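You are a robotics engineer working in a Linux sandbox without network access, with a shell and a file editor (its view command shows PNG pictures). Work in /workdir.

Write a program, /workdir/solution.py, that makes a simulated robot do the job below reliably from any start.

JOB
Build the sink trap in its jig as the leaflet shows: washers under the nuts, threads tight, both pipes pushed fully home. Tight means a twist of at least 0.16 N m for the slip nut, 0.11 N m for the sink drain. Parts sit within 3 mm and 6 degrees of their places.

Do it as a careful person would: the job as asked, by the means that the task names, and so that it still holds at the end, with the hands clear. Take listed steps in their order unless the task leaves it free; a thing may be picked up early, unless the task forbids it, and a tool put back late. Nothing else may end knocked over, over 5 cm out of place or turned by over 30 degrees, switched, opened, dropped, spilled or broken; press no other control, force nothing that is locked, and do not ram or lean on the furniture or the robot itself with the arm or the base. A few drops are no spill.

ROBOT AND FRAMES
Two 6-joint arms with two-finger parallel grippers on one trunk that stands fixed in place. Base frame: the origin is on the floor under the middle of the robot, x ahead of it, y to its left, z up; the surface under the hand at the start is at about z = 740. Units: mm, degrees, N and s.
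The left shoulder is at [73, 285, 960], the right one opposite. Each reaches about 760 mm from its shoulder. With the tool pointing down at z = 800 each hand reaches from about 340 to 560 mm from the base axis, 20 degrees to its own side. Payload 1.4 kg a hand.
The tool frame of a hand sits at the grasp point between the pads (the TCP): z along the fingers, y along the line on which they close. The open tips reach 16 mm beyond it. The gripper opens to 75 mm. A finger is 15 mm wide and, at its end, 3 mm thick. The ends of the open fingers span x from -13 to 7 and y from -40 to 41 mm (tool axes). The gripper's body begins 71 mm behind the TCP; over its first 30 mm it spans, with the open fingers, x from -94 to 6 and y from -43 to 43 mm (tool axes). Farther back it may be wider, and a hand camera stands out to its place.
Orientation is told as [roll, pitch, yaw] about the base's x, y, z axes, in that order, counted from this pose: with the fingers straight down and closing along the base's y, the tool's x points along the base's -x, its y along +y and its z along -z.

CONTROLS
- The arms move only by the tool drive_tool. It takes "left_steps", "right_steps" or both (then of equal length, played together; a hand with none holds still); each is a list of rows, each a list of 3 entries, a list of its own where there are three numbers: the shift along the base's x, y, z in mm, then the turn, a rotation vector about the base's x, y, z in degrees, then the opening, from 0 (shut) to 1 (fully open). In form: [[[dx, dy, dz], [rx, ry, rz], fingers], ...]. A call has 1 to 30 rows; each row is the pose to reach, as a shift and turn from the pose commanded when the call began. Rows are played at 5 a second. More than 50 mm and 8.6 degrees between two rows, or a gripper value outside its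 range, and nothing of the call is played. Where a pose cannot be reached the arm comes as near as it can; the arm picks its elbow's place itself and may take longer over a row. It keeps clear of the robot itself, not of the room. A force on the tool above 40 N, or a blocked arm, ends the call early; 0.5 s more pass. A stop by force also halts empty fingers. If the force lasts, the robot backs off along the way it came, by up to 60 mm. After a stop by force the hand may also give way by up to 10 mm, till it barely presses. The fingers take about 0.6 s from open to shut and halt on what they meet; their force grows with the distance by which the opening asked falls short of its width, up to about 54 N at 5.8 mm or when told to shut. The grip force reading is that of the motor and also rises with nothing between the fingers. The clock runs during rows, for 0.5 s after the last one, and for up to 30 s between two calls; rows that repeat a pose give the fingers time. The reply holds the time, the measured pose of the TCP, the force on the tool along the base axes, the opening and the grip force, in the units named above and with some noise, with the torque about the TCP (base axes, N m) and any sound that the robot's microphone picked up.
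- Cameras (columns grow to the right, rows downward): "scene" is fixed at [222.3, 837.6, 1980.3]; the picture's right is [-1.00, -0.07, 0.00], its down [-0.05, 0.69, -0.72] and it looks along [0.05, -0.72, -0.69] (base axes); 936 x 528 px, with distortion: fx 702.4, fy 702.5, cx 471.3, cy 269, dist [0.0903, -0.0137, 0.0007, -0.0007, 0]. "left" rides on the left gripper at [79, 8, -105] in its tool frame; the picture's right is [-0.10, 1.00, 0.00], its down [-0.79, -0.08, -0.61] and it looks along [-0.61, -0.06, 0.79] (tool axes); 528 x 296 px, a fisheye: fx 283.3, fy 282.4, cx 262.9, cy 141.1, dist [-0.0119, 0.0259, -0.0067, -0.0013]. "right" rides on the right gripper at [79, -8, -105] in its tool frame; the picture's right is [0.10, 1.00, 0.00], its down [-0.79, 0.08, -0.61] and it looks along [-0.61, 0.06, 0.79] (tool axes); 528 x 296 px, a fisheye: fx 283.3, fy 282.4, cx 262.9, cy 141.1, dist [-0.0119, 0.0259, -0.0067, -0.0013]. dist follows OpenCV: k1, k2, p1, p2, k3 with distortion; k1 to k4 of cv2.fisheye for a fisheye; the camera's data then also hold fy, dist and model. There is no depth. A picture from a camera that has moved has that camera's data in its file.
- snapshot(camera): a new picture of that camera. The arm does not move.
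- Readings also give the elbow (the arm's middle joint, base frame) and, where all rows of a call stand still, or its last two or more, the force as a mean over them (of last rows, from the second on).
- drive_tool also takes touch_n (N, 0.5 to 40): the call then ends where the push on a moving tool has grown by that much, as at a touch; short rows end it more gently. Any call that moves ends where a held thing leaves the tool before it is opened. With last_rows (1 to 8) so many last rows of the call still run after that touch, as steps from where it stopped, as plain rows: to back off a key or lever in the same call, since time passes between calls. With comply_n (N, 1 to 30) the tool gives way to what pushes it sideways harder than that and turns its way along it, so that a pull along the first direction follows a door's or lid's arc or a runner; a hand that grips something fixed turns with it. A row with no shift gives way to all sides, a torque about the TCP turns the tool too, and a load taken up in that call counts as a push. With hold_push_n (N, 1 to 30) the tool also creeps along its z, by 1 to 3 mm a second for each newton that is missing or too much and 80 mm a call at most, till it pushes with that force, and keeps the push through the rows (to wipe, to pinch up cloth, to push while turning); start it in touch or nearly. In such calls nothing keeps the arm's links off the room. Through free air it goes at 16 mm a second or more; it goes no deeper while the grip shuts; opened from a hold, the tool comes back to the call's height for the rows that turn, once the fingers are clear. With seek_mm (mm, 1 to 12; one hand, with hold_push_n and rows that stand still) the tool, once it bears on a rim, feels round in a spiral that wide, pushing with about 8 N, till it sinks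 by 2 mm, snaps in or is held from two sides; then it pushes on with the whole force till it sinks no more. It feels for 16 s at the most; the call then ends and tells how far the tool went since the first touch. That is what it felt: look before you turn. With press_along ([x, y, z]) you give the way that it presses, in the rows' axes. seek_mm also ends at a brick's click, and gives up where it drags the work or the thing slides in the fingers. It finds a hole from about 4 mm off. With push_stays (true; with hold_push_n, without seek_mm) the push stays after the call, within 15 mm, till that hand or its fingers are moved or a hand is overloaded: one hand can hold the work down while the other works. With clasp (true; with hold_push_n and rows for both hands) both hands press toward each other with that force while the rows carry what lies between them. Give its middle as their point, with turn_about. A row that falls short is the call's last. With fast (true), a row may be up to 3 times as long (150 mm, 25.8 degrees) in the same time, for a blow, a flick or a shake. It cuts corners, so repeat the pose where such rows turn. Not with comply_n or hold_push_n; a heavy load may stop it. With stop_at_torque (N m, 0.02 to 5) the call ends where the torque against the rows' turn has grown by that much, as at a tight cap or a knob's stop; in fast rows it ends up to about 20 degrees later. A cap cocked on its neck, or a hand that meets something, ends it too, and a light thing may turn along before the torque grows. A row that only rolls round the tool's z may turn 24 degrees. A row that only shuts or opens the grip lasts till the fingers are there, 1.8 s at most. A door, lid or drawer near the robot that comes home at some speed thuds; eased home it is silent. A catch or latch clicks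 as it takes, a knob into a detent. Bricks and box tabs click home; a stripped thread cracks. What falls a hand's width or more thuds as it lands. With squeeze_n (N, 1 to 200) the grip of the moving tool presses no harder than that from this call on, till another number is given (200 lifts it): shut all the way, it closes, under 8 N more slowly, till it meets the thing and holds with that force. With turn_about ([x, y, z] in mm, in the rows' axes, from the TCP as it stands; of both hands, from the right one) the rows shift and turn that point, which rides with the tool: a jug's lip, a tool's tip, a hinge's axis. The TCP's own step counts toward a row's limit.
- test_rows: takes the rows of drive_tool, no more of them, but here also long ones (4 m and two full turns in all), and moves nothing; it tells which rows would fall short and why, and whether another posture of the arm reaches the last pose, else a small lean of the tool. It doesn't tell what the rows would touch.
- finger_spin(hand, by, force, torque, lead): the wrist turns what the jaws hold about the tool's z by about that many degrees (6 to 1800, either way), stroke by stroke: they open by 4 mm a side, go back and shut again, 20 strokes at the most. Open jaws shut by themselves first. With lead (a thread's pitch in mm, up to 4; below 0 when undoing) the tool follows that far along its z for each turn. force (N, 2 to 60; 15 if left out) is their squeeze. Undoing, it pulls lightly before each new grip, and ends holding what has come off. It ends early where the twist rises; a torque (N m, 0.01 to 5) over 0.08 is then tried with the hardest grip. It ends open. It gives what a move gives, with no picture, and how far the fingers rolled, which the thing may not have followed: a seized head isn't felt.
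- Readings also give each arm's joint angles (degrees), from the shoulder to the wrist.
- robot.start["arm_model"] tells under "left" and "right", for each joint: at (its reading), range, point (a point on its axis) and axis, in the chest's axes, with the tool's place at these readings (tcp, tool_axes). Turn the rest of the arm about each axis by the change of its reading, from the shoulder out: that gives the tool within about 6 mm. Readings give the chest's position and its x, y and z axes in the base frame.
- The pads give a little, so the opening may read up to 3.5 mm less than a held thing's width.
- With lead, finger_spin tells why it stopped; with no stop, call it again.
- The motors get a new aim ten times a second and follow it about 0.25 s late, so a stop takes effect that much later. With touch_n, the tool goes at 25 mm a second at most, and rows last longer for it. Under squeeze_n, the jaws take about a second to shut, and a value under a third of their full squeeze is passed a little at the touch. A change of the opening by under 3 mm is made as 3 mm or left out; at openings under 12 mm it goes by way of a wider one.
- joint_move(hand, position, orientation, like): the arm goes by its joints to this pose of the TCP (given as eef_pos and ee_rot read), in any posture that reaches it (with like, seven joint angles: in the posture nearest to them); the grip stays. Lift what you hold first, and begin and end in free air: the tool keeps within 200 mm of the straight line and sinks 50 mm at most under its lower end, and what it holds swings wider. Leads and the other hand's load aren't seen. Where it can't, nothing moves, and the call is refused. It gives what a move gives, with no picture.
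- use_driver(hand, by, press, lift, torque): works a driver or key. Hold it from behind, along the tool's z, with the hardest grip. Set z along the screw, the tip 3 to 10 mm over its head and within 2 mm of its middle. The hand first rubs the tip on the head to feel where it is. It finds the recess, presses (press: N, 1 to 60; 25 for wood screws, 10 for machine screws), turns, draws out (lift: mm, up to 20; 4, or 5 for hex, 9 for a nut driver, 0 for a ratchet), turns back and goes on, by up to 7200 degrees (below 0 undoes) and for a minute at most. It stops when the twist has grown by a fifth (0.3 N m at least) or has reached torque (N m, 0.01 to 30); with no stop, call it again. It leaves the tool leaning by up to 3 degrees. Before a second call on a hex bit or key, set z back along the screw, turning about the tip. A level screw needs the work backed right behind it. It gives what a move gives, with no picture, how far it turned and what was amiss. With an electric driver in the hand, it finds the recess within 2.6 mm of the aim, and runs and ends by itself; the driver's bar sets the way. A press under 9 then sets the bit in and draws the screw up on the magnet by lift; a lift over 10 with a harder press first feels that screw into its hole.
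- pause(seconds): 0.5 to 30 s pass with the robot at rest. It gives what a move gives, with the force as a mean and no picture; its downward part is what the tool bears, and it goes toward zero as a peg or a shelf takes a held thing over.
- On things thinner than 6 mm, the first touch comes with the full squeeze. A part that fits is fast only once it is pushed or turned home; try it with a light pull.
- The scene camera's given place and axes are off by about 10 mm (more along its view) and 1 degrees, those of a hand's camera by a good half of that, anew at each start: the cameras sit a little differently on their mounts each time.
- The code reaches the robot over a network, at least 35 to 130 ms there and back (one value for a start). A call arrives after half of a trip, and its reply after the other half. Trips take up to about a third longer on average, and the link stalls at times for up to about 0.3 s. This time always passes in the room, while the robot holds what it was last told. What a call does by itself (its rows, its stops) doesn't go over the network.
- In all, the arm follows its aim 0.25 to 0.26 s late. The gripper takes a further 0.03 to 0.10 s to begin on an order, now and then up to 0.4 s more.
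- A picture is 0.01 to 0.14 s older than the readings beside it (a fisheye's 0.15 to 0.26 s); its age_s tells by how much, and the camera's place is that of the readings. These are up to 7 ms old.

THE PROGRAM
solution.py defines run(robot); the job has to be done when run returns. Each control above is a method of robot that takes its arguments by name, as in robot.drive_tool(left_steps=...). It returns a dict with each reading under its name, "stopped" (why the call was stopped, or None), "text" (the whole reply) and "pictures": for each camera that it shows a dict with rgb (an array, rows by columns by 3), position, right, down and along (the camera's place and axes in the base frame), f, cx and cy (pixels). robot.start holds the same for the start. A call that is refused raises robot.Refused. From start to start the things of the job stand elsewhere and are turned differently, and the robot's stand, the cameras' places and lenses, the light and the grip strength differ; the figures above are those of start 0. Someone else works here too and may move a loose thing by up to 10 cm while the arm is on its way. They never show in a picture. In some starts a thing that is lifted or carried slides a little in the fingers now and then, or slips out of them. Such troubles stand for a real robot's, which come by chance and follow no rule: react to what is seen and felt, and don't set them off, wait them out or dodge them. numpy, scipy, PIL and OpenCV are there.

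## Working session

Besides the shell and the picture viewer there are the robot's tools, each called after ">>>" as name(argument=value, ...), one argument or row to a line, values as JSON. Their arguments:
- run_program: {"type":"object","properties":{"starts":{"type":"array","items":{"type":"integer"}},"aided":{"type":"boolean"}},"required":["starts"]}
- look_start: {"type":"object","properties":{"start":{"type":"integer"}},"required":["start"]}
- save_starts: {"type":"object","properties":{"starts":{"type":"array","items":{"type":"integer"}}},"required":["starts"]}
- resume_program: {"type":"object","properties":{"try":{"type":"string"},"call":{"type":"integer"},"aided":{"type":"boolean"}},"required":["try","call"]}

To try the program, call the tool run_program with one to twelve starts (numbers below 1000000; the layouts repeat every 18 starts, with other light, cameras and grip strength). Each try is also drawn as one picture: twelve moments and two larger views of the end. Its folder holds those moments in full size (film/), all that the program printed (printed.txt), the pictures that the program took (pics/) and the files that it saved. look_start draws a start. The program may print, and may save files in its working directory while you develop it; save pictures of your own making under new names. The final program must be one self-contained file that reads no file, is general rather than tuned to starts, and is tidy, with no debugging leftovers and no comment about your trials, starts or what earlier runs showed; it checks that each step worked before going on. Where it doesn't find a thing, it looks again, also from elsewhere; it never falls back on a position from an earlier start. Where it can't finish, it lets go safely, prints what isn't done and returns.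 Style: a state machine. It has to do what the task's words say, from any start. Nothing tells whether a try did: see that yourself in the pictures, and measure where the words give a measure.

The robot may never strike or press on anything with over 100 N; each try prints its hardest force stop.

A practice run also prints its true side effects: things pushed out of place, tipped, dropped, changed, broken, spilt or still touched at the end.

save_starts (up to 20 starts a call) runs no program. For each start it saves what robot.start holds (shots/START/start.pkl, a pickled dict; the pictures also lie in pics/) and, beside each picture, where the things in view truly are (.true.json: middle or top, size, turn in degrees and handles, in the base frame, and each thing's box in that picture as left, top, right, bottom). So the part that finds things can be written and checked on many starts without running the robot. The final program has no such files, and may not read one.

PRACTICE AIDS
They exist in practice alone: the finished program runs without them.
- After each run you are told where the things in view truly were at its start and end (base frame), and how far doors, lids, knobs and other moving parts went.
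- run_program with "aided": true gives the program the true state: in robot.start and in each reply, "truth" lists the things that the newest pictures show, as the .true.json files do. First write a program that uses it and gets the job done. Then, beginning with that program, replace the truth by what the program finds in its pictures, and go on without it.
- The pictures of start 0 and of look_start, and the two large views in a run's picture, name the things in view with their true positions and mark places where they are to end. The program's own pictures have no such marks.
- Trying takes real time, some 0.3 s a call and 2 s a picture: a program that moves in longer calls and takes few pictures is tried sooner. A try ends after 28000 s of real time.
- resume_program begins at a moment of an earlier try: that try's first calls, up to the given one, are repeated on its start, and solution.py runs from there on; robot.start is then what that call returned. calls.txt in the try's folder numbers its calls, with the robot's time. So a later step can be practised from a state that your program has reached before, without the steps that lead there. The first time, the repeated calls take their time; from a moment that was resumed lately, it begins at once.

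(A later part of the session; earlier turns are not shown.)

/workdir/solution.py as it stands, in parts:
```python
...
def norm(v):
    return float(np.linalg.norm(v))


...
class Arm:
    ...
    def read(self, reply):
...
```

>>> run_program(
  starts=[228,229,230,231,232,233,234,235,236],
)

```text
start 228: the program ran to its end; ended at 2683 s after 1459 calls; force stops 0; side effects: none; picture: runs/081_start228/film.png
truly, at the start (base frame, mm): trap bend middle [533.0, 163.0, 760.0], turned -89.0 degrees; slip washer middle [523.0, -192.0, 767.0], turned -88.0 degrees; slip washer middle [525.0, -262.0, 767.0], turned -88.0 degrees; wall flange middle [265.0, 220.0, 748.0], turned 40.0 degrees; tailpiece gasket middle [527.0, -332.0, 767.0], turned -88.0 degrees; drain strainer middle [630.0, -85.0, 757.0], turned 71.0 degrees; slip nut middle [326.0, -27.0, 750.0], turned -128.0 degrees; slip nut middle [654.0, 60.0, 750.0], turned -70.0 degrees; chrome tailpiece middle [395.0, -293.0, 756.0], turned 111.0 degrees; wall arm middle [460.0, -487.0, 756.0], turned -32.0 degrees; sink drain middle [507.0, 378.0, 759.0], turned -81.0 degrees; peg board middle [560.0, -266.0, 757.0], turned -88.0 degrees
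truly, at the end (base frame, mm): trap bend middle [510.0, -25.0, 817.0], turned -90.0 degrees; wall flange middle [508.0, -185.0, 909.0], turned 0.0 degrees; drain strainer middle [509.0, 16.0, 970.0], turned 170.0 degrees; slip nut middle [510.0, -65.0, 861.0], turned 46.0 degrees; slip nut middle [510.0, 15.0, 881.0], turned 97.0 degrees; chrome tailpiece middle [510.0, 15.0, 896.0], turned 146.0 degrees; wall arm middle [509.0, -135.0, 880.0], turned -91.0 degrees; sink drain middle [510.0, 15.0, 947.0], turned -124.0 degrees; peg board middle [560.0, -266.0, 757.0], turned -88.0 degrees
The trap bend is in place.
The slip washer is in place.
The slip washer is in place.
The slip nut is in place.
The slip washer is in place.
The slip nut is in place.
The tailpiece is in place.
The wall arm is in place.
The wall flange is in place.
The gasket is in place.
The sink drain is in place.
The strainer is in place.
The ends of the trap are 2.1 mm from their places at most.
The trap is built.

start 229: the program ran to its end; ended at 2372 s after 1309 calls; force stops 0; side effects: none; picture: runs/081_start229/film.png
truly, at the start (base frame, mm): trap bend middle [512.0, 82.0, 760.0], turned -93.0 degrees; slip washer middle [454.0, -304.0, 767.0], turned -90.0 degrees; slip washer middle [454.0, -374.0, 767.0], turned -90.0 degrees; wall flange middle [512.0, 356.0, 748.0], turned 155.0 degrees; tailpiece gasket middle [454.0, -444.0, 767.0], turned -90.0 degrees; drain strainer middle [482.0, -647.0, 757.0], turned -77.0 degrees; slip nut middle [268.0, -72.0, 750.0], turned 115.0 degrees; slip nut middle [430.0, 219.0, 750.0], turned 165.0 degrees; chrome tailpiece middle [397.0, -526.0, 756.0], turned -65.0 degrees; wall arm middle [536.0, -561.0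, 756.0], turned 0.0 degrees; sink drain middle [640.0, 29.0, 759.0], turned -119.0 degrees; peg board middle [489.0, -379.0, 757.0], turned -90.0 degrees
truly, at the end (base frame, mm): trap bend middle [510.0, -125.0, 817.0], turned -90.0 degrees; wall flange middle [512.0, -285.0, 909.0], turned 6.0 degrees; tailpiece gasket middle [512.0, -85.0, 936.0], turned -58.0 degrees; drain strainer middle [512.0, -86.0, 970.0], turned -17.0 degrees; slip nut middle [511.0, -165.0, 861.0], turned -106.0 degrees; slip nut middle [511.0, -85.0, 881.0], turned -20.0 degrees; chrome tailpiece middle [511.0, -85.0, 896.0], turned 92.0 degrees; wall arm middle [511.0, -235.0, 880.0], turned -90.0 degrees; sink drain middle [512.0, -85.0, 947.0], turned -132.0 degrees; peg board middle [489.0, -379.0, 757.0], turned -90.0 degrees
The trap bend is in place.
The slip washer is in place.
The slip washer is in place.
The slip nut is in place.
The slip washer is in place.
The slip nut is in place.
The tailpiece is in place.
The wall arm is in place.
The wall flange is in place.
The gasket is in place.
The sink drain is in place.
The strainer is in place.
The ends of the trap are 2.0 mm from their places at most.
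The trap is built.

start 230: the program ran to its end; ended at 2778 s after 1534 calls; force stops 0; side effects: none; picture: runs/081_start230/film.png
truly, at the start (base frame, mm): trap bend middle [524.0, 191.0, 760.0], turned -77.0 degrees; slip washer middle [448.0, -196.0, 767.0], turned -98.0 degrees; slip washer middle [439.0, -265.0, 767.0], turned -98.0 degrees; wall flange middle [277.0, 61.0, 748.0], turned -48.0 degrees; tailpiece gasket middle [430.0, -334.0, 767.0], turned -98.0 degrees; drain strainer middle [636.0, -65.0, 757.0], turned 166.0 degrees; slip nut middle [636.0, 324.0, 750.0], turned -164.0 degrees; slip nut middle [626.0, 36.0, 750.0], turned -67.0 degrees; chrome tailpiece middle [377.0, -181.0, 756.0], turned 47.0 degrees; wall arm middle [477.0, -491.0, 756.0], turned 2.0 degrees; sink drain middle [518.0, 468.0, 759.0], turned 119.0 degrees; peg board middle [473.0, -275.0, 757.0], turned -98.0 degrees
truly, at the end (base frame, mm): trap bend middle [510.0, -25.0, 817.0], turned -90.0 degrees; wall flange middle [508.0, -186.0, 909.0], turned -1.0 degrees; drain strainer middle [512.0, 15.0, 970.0], turned 136.0 degrees; slip nut middle [511.0, 15.0, 881.0], turned -4.0 degrees; slip nut middle [511.0, -65.0, 861.0], turned 119.0 degrees; chrome tailpiece middle [511.0, 15.0, 896.0], turned -120.0 degrees; wall arm middle [509.0, -135.0, 880.0], turned -92.0 degrees; sink drain middle [512.0, 15.0, 947.0], turned 57.0 degrees; peg board middle [473.0, -275.0, 757.0], turned -98.0 degrees
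The trap bend is in place.
The slip washer is in place.
The slip washer is in place.
The slip nut is in place.
The slip washer is in place.
The slip nut is in place.
The tailpiece is in place.
The wall arm is in place.
The wall flange is in place.
The gasket is in place.
The sink drain is in place.
Trouble: the strainer is not where it should be.
The strainer is in place.
The ends of the trap are 2.3 mm from their places at most.
The trap is built.

start 231: the program ran to its end; ended at 3026 s after 1647 calls; force stops 1, the hardest at 40 N; side effects: none; picture: runs/081_start231/film.png
truly, at the start (base frame, mm): trap bend middle [545.0, 175.0, 760.0], turned -67.0 degrees; slip washer middle [402.0, -175.0, 767.0], turned -105.0 degrees; slip washer middle [384.0, -242.0, 767.0], turned -105.0 degrees; wall flange middle [564.0, 393.0, 748.0], turned -105.0 degrees; tailpiece gasket middle [366.0, -310.0, 767.0], turned -105.0 degrees; drain strainer middle [600.0, -94.0, 757.0], turned 84.0 degrees; slip nut middle [407.0, 310.0, 750.0], turned 63.0 degrees; slip nut middle [615.0, -26.0, 750.0], turned 13.0 degrees; chrome tailpiece middle [431.0, -49.0, 764.0], turned 177.0 degrees; wall arm middle [457.0, -468.0, 756.0], turned 9.0 degrees; sink drain middle [312.0, 318.0, 759.0], turned -100.0 degrees; peg board middle [416.0, -256.0, 757.0], turned -105.0 degrees
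truly, at the end (base frame, mm): trap bend middle [510.0, -25.0, 817.0], turned -90.0 degrees; wall flange middle [512.0, -185.0, 910.0], turned 0.0 degrees; drain strainer middle [511.0, 16.0, 970.0], turned 46.0 degrees; slip nut middle [511.0, -65.0, 862.0], turned -138.0 degrees; slip nut middle [511.0, 15.0, 881.0], turned -178.0 degrees; chrome tailpiece middle [511.0, 15.0, 896.0], turned 160.0 degrees; wall arm middle [511.0, -134.0, 881.0], turned -89.0 degrees; sink drain middle [511.0, 16.0, 947.0], turned -150.0 degrees; peg board middle [415.0, -256.0, 757.0], turned -106.0 degrees
The trap bend is in place.
The slip washer is in place.
The slip washer is in place.
The slip nut is in place.
The slip washer is in place.
The slip nut is in place.
The tailpiece is in place.
The wall arm is in place.
The wall flange is in place.
Trouble: the right hand ran into something.
The gasket is in place.
The sink drain is in place.
The strainer is in place.
The ends of the trap are 2.2 mm from their places at most.
The trap is built.

start 232: the program ran to its end; ended at 2915 s after 1564 calls; force stops 0; side effects: none; picture: runs/081_start232/film.png
truly, at the start (base frame, mm): trap bend middle [445.0, 215.0, 760.0], turned -73.0 degrees; slip washer middle [499.0, -158.0, 767.0], turned -81.0 degrees; slip washer middle [510.0, -227.0, 767.0], turned -81.0 degrees; wall flange middle [651.0, 384.0, 748.0], turned -117.0 degrees; tailpiece gasket middle [520.0, -296.0, 767.0], turned -81.0 degrees; drain strainer middle [604.0, 95.0, 757.0], turned -142.0 degrees; slip nut middle [367.0, 538.0, 750.0], turned -91.0 degrees; slip nut middle [559.0, 357.0, 750.0], turned -14.0 degrees; chrome tailpiece middle [558.0, -118.0, 770.0], turned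 -95.0 degrees; wall arm middle [434.0, -441.0, 756.0], turned 13.0 degrees; sink drain middle [468.0, 384.0, 759.0], turned -52.0 degrees; peg board middle [545.0, -227.0, 757.0], turned -81.0 degrees
truly, at the end (base frame, mm): trap bend middle [510.0, 25.0, 817.0], turned -90.0 degrees; wall flange middle [509.0, -135.0, 909.0], turned -2.0 degrees; drain strainer middle [512.0, 66.0, 970.0], turned -115.0 degrees; slip nut middle [511.0, -15.0, 861.0], turned 56.0 degrees; slip nut middle [511.0, 65.0, 881.0], turned 135.0 degrees; chrome tailpiece middle [511.0, 65.0, 896.0], turned 146.0 degrees; wall arm middle [510.0, -85.0, 880.0], turned -91.0 degrees; sink drain middle [512.0, 65.0, 947.0], turned -99.0 degrees; peg board middle [545.0, -227.0, 757.0], turned -81.0 degrees
The trap bend is in place.
The slip washer is in place.
The slip washer is in place.
The slip nut is in place.
The slip washer is in place.
The slip nut is in place.
The tailpiece is in place.
Trouble: the wall arm does not go home.
The wall arm is in place.
The wall flange is in place.
The gasket is in place.
The sink drain is in place.
The strainer is in place.
The ends of the trap are 2.3 mm from their places at most.
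The trap is built.

start 233: the program ran to its end; ended at 2586 s after 1381 calls; force stops 0; side effects: none; picture: runs/081_start233/film.png
truly, at the start (base frame, mm): trap bend middle [573.0, -357.0, 760.0], turned -98.0 degrees; slip washer middle [267.0, -548.0, 767.0], turned -138.0 degrees; slip washer middle [215.0, -594.0, 767.0], turned -138.0 degrees; wall flange middle [677.0, -135.0, 748.0], turned -152.0 degrees; tailpiece gasket middle [163.0, -641.0, 767.0], turned -138.0 degrees; drain strainer middle [98.0, -529.0, 757.0], turned 170.0 degrees; slip nut middle [711.0, -230.0, 750.0], turned 153.0 degrees; slip nut middle [669.0, 9.0, 750.0], turned 152.0 degrees; chrome tailpiece middle [394.0, -599.0, 756.0], turned -37.0 degrees; wall arm middle [165.0, -841.0, 756.0], turned -61.0 degrees; sink drain middle [474.0, -12.0, 759.0], turned -29.0 degrees; peg board middle [235.0, -624.0, 757.0], turned -138.0 degrees
truly, at the end (base frame, mm): trap bend middle [378.0, -414.0, 817.0], turned -135.0 degrees; wall flange middle [266.0, -528.0, 908.0], turned -44.0 degrees; drain strainer middle [405.0, -385.0, 970.0], turned 169.0 degrees; slip nut middle [406.0, -385.0, 881.0], turned -49.0 degrees; slip nut middle [350.0, -442.0, 861.0], turned -124.0 degrees; chrome tailpiece middle [406.0, -385.0, 896.0], turned 129.0 degrees; wall arm middle [301.0, -492.0, 880.0], turned -134.0 degrees; sink drain middle [406.0, -385.0, 947.0], turned -109.0 degrees; peg board middle [235.0, -624.0, 757.0], turned -138.0 degrees; trap leaflet middle [528.0, -711.0, 873.0], turned -139.0 degrees
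The trap bend is in place.
The slip washer is in place.
The slip washer is in place.
The slip nut is in place.
The slip washer is in place.
The slip nut is in place.
The tailpiece is in place.
The wall arm is in place.
The wall flange is in place.
The gasket is in place.
The sink drain is in place.
The strainer is in place.
The ends of the trap are 1.9 mm from their places at most.
The trap is built.

start 234: the program ran to its end; ended at 2947 s after 1520 calls; force stops 0; side effects: none; picture: runs/081_start234/film.png
truly, at the start (base frame, mm): trap bend middle [417.0, -285.0, 760.0], turned -140.0 degrees; slip washer middle [204.0, -555.0, 767.0], turned -137.0 degrees; slip washer middle [153.0, -603.0, 767.0], turned -137.0 degrees; wall flange middle [635.0, -175.0, 748.0], turned -111.0 degrees; tailpiece gasket middle [102.0, -651.0, 767.0], turned -137.0 degrees; drain strainer middle [144.0, -486.0, 757.0], turned 79.0 degrees; slip nut middle [355.0, -113.0, 750.0], turned 49.0 degrees; slip nut middle [630.0, -320.0, 750.0], turned 127.0 degrees; chrome tailpiece middle [344.0, -588.0, 756.0], turned 3.0 degrees; wall arm middle [-11.0, -764.0, 756.0], turned -47.0 degrees; sink drain middle [493.0, -31.0, 759.0], turned 52.0 degrees; peg board middle [174.0, -632.0, 757.0], turned -137.0 degrees
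truly, at the end (base frame, mm): trap bend middle [342.0, -449.0, 817.0], turned -135.0 degrees; wall flange middle [229.0, -563.0, 908.0], turned -46.0 degrees; drain strainer middle [370.0, -420.0, 971.0], turned -97.0 degrees; slip nut middle [314.0, -477.0, 861.0], turned 158.0 degrees; slip nut middle [370.0, -420.0, 881.0], turned -69.0 degrees; chrome tailpiece middle [370.0, -420.0, 897.0], turned 98.0 degrees; wall arm middle [265.0, -526.0, 879.0], turned -135.0 degrees; sink drain middle [370.0, -420.0, 947.0], turned -21.0 degrees; peg board middle [174.0, -632.0, 757.0], turned -137.0 degrees; trap leaflet middle [584.0, -668.0, 873.0], turned -126.0 degrees
The trap bend is in place.
The slip washer is in place.
The slip washer is in place.
The slip nut is in place.
The slip washer is in place.
The slip nut is in place.
Trouble: the tailpiece is not where it should be.
The tailpiece is in place.
The wall arm is in place.
The wall flange is in place.
The gasket is in place.
The sink drain is in place.
The strainer is in place.
The ends of the trap are 1.8 mm from their places at most.
The trap is built.

start 235: the program ran to its end; ended at 2421 s after 1347 calls; force stops 0; side effects: none; picture: runs/081_start235/film.png
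truly, at the start (base frame, mm): trap bend middle [517.0, 174.0, 760.0], turned -90.0 degrees; slip washer middle [471.0, -193.0, 767.0], turned -85.0 degrees; slip washer middle [476.0, -263.0, 767.0], turned -85.0 degrees; wall flange middle [489.0, 330.0, 748.0], turned -113.0 degrees; tailpiece gasket middle [482.0, -333.0, 767.0], turned -85.0 degrees; drain strainer middle [394.0, -252.0, 757.0], turned 10.0 degrees; slip nut middle [295.0, 123.0, 750.0], turned -59.0 degrees; slip nut middle [644.0, 113.0, 750.0], turned 88.0 degrees; chrome tailpiece middle [661.0, -154.0, 756.0], turned -165.0 degrees; wall arm middle [592.0, -501.0, 756.0], turned -23.0 degrees; sink drain middle [331.0, 347.0, 759.0], turned -101.0 degrees; peg board middle [512.0, -265.0, 757.0], turned -85.0 degrees
truly, at the end (base frame, mm): trap bend middle [510.0, -25.0, 817.0], turned -90.0 degrees; wall flange middle [510.0, -185.0, 907.0], turned 179.0 degrees; drain strainer middle [511.0, 15.0, 971.0], turned 34.0 degrees; slip nut middle [511.0, -66.0, 861.0], turned 95.0 degrees; slip nut middle [511.0, 14.0, 881.0], turned -94.0 degrees; chrome tailpiece middle [511.0, 14.0, 897.0], turned 152.0 degrees; wall arm middle [510.0, -135.0, 879.0], turned -91.0 degrees; sink drain middle [511.0, 14.0, 947.0], turned 170.0 degrees; peg board middle [512.0, -265.0, 757.0], turned -85.0 degrees
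The trap bend is in place.
The slip washer is in place.
The slip washer is in place.
The slip nut is in place.
The slip washer is in place.
The slip nut is in place.
The tailpiece is in place.
The wall arm is in place.
Trouble: the wall flange sticks on its way in.
The wall flange is in place.
The gasket is in place.
The sink drain is in place.
The strainer is in place.
The ends of the trap are 2.0 mm from their places at most.
The trap is built.

start 236: the program ran to its end; ended at 3314 s after 1813 calls; force stops 0; side effects: none; picture: runs/081_start236/film.png
truly, at the start (base frame, mm): trap bend middle [585.0, 273.0, 760.0], turned -93.0 degrees; slip washer middle [383.0, -86.0, 767.0], turned -103.0 degrees; slip washer middle [367.0, -154.0, 767.0], turned -103.0 degrees; wall flange middle [596.0, 476.0, 748.0], turned -172.0 degrees; tailpiece gasket middle [351.0, -222.0, 767.0], turned -103.0 degrees; drain strainer middle [622.0, 54.0, 757.0], turned 138.0 degrees; slip nut middle [485.0, 388.0, 750.0], turned -85.0 degrees; slip nut middle [417.0, 575.0, 750.0], turned -92.0 degrees; chrome tailpiece middle [421.0, -256.0, 770.0], turned 168.0 degrees; wall arm middle [493.0, -395.0, 756.0], turned -5.0 degrees; sink drain middle [724.0, 393.0, 759.0], turned 127.0 degrees; peg board middle [400.0, -167.0, 757.0], turned -103.0 degrees
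truly, at the end (base frame, mm): trap bend middle [510.0, 75.0, 817.0], turned -90.0 degrees; wall flange middle [511.0, -84.0, 910.0], turned -179.0 degrees; drain strainer middle [509.0, 117.0, 970.0], turned 164.0 degrees; slip nut middle [510.0, 35.0, 862.0], turned 82.0 degrees; slip nut middle [510.0, 115.0, 881.0], turned 24.0 degrees; chrome tailpiece middle [510.0, 115.0, 896.0], turned -112.0 degrees; wall arm middle [511.0, -34.0, 881.0], turned -89.0 degrees; sink drain middle [510.0, 116.0, 947.0], turned 78.0 degrees; peg board middle [400.0, -167.0, 757.0], turned -103.0 degrees
The trap bend is in place.
The slip washer is in place.
The slip washer is in place.
The slip nut is in place.
The slip washer is in place.
The slip nut is in place.
The tailpiece is in place.
The wall arm is in place.
The wall flange is in place.
The gasket is in place.
The sink drain is in place.
The strainer is in place.
The ends of the trap are 2.2 mm from their places at most.
The trap is built.
```

```bash
cd /workdir; cmp solution.py bak/final_081.py && cmp solution.py runs/081_start236/solution.py && echo "solution.py is the tested file"; cat > dev/t35.py <<'EOF'
import numpy as np
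# jig centre, yaw, then flange, wall arm, drain, strainer, tailpiece as reported at the end
R={222:((510,-25),-90,(510,-186,908),(510,-135,880),(508,15,947),(508,15,970),(509,15,897)),
223:((510,75),-90,(509,-84,909),(509,-35,880),(509,115,947),(510,116,970),(509,115,896)),
224:((560,-75),-90,(561,-235,908),(561,-185,880),(560,-35,947),(560,-34,970),(560,-35,896)),
225:((510,-225),-90,(511,-386,907),(511,-335,879),(509,-186,947),(509,-187,971),(510,-186,897)),
227:((510,-125),-90,(510,-285,908),(510,-235,880),(511,-86,947),(510,-86,970),(511,-86,897)),
228:((510,-25),-90,(508,-185,909),(509,-135,880),(510,15,947),(509,16,970),(510,15,896)),
229:((510,-125),-90,(512,-285,909),(511,-235,880),(512,-85,947),(512,-86,970),(511,-85,896)),
230:((510,-25),-90,(508,-186,909),(509,-135,880),(512,15,947),(512,15,970),(511,15,896)),
231:((510,-25),-90,(512,-185,910),(511,-134,881),(511,16,947),(511,16,970),(511,15,896)),
232:((510,25),-90,(509,-135,909),(510,-85,880),(512,65,947),(512,66,970),(511,65,896)),
233:((378.3,-413.7),-135,(266,-528,908),(301,-492,880),(406,-385,947),(405,-385,970),(406,-385,896)),
234:((342.9,-449.0),-135,(229,-563,908),(265,-526,879),(370,-420,947),(370,-420,971),(370,-420,897)),
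235:((510,-25),-90,(510,-185,907),(510,-135,879),(511,14,947),(511,15,971),(511,14,897)),
236:((510,75),-90,(511,-84,910),(511,-34,881),(510,116,947),(509,117,970),(510,115,896))}
for s,(c,yaw,*P) in R.items():
    u=np.array([np.cos(np.radians(yaw)),np.sin(np.radians(yaw))])
    e=[np.linalg.norm([*(np.array(p[:2])-c-x*u),p[2]-z]) for p,x,z in zip(P,(160,110,-40,-40,-40),(909,880,947,970.5,896.5))]
    print(s,np.round(e,1),'worst %.1f'%max(e))
EOF
python dev/t35.py; grep -il "thud\|crack" runs/081_*/calls.txt runs/081_*/printed.txt; grep -ci "thud" runs/080_start227/log.txt; grep -n "#" solution.py | grep -iE "start [0-9]|trial|run [0-9]|debug|todo|earlier" ; grep -nE "open\(|pickle|note\(|truth|import os|sys\." solution.py; ls runs/081_start231/film; grep -n "stop" runs/081_start231/calls.txt | head
```

```text
solution.py is the tested file
222 [1.4 0.  2.  2.1 1.1] worst 2.1
223 [1.4 1.  1.  1.1 1.1] worst 1.4
224 [1.4 1.  0.  1.1 0.5] worst 1.4
225 [2.4 1.4 1.4 2.3 1.1] worst 2.4
227 [1.  0.  1.4 1.1 1.5] worst 1.5
228 [2.  1.  0.  1.5 0.5] worst 2.0
229 [2.  1.  2.  2.3 1.1] worst 2.3
230 [2.2 1.  2.  2.1 1.1] worst 2.2
231 [2.2 1.7 1.4 1.5 1.1] worst 2.2
232 [1.  0.  2.  2.3 1.1] worst 2.3
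233 [1.7 0.7 0.7 1.7 0.9] worst 1.7
234 [1.5 1.3 1.4 1.5 1.5] worst 1.5
235 [2.  1.  1.4 1.1 1.5] worst 2.0
236 [1.7 1.7 1.  2.3 0.5] worst 2.3
0
00_0s.png
01_54s.png
02_151s.png
03_275s.png
04_452s.png
05_694s.png
06_1051s.png
07_1296s.png
08_1599s.png
09_1972s.png
10_2557s.png
11_3026s.png
```

View /workdir/runs/081_start231/film.png

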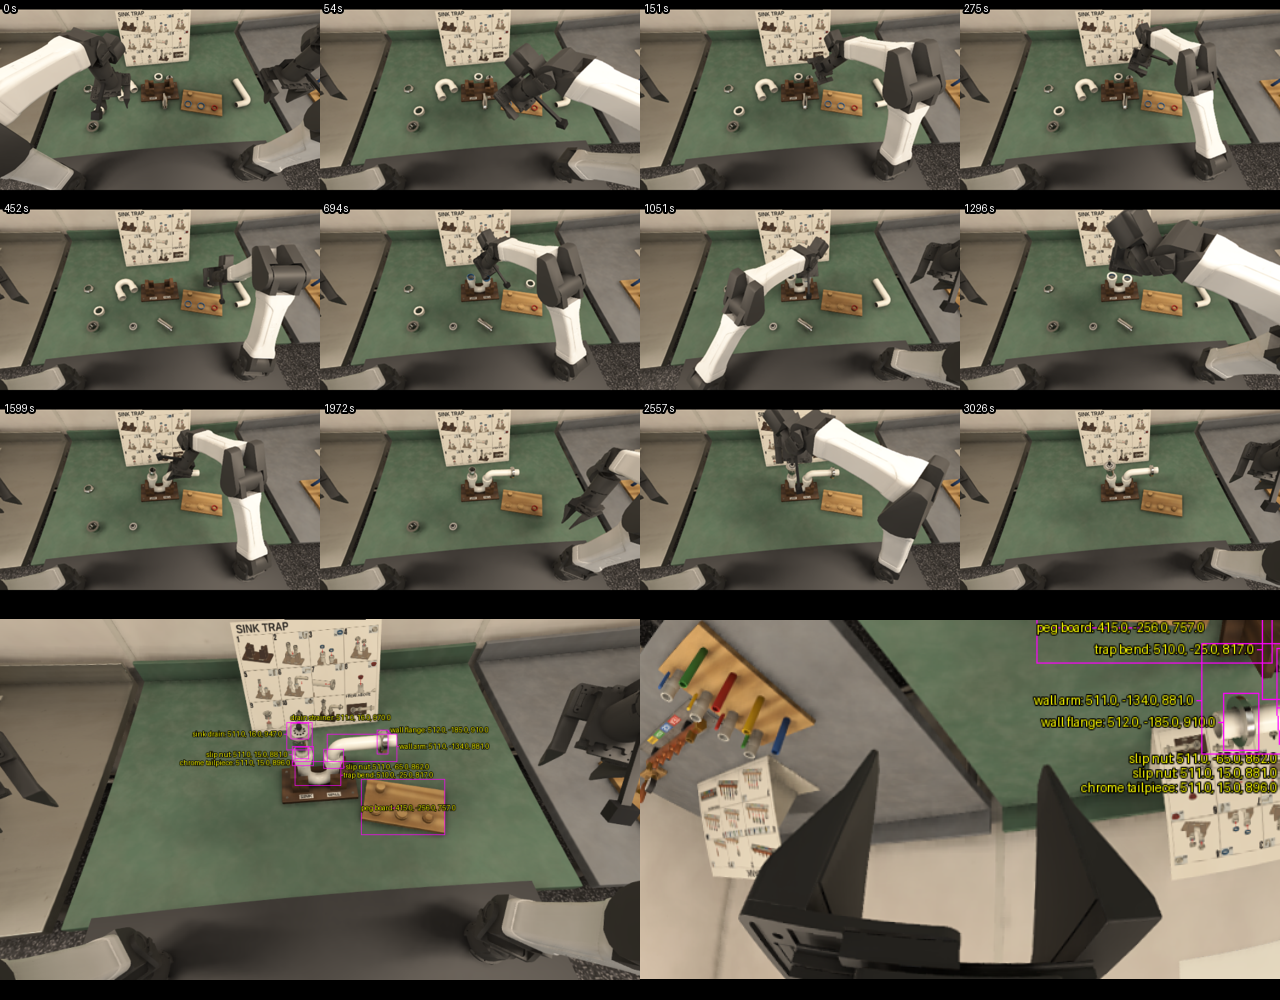

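```bash
cd /workdir && cmp solution.py bak/final_081.py && echo same && python3 -c "import ast;ast.parse(open('solution.py').read());print('parses')" && ls -d runs/081_* runs/080_* 2>/dev/null
```

```text
same
parses
runs/080_start222
runs/080_start223
runs/080_start224
runs/080_start225
runs/080_start226
runs/080_start227
runs/081_start228
runs/081_start229
runs/081_start230
runs/081_start231
runs/081_start232
runs/081_start233
runs/081_start234
runs/081_start235
runs/081_start236
```

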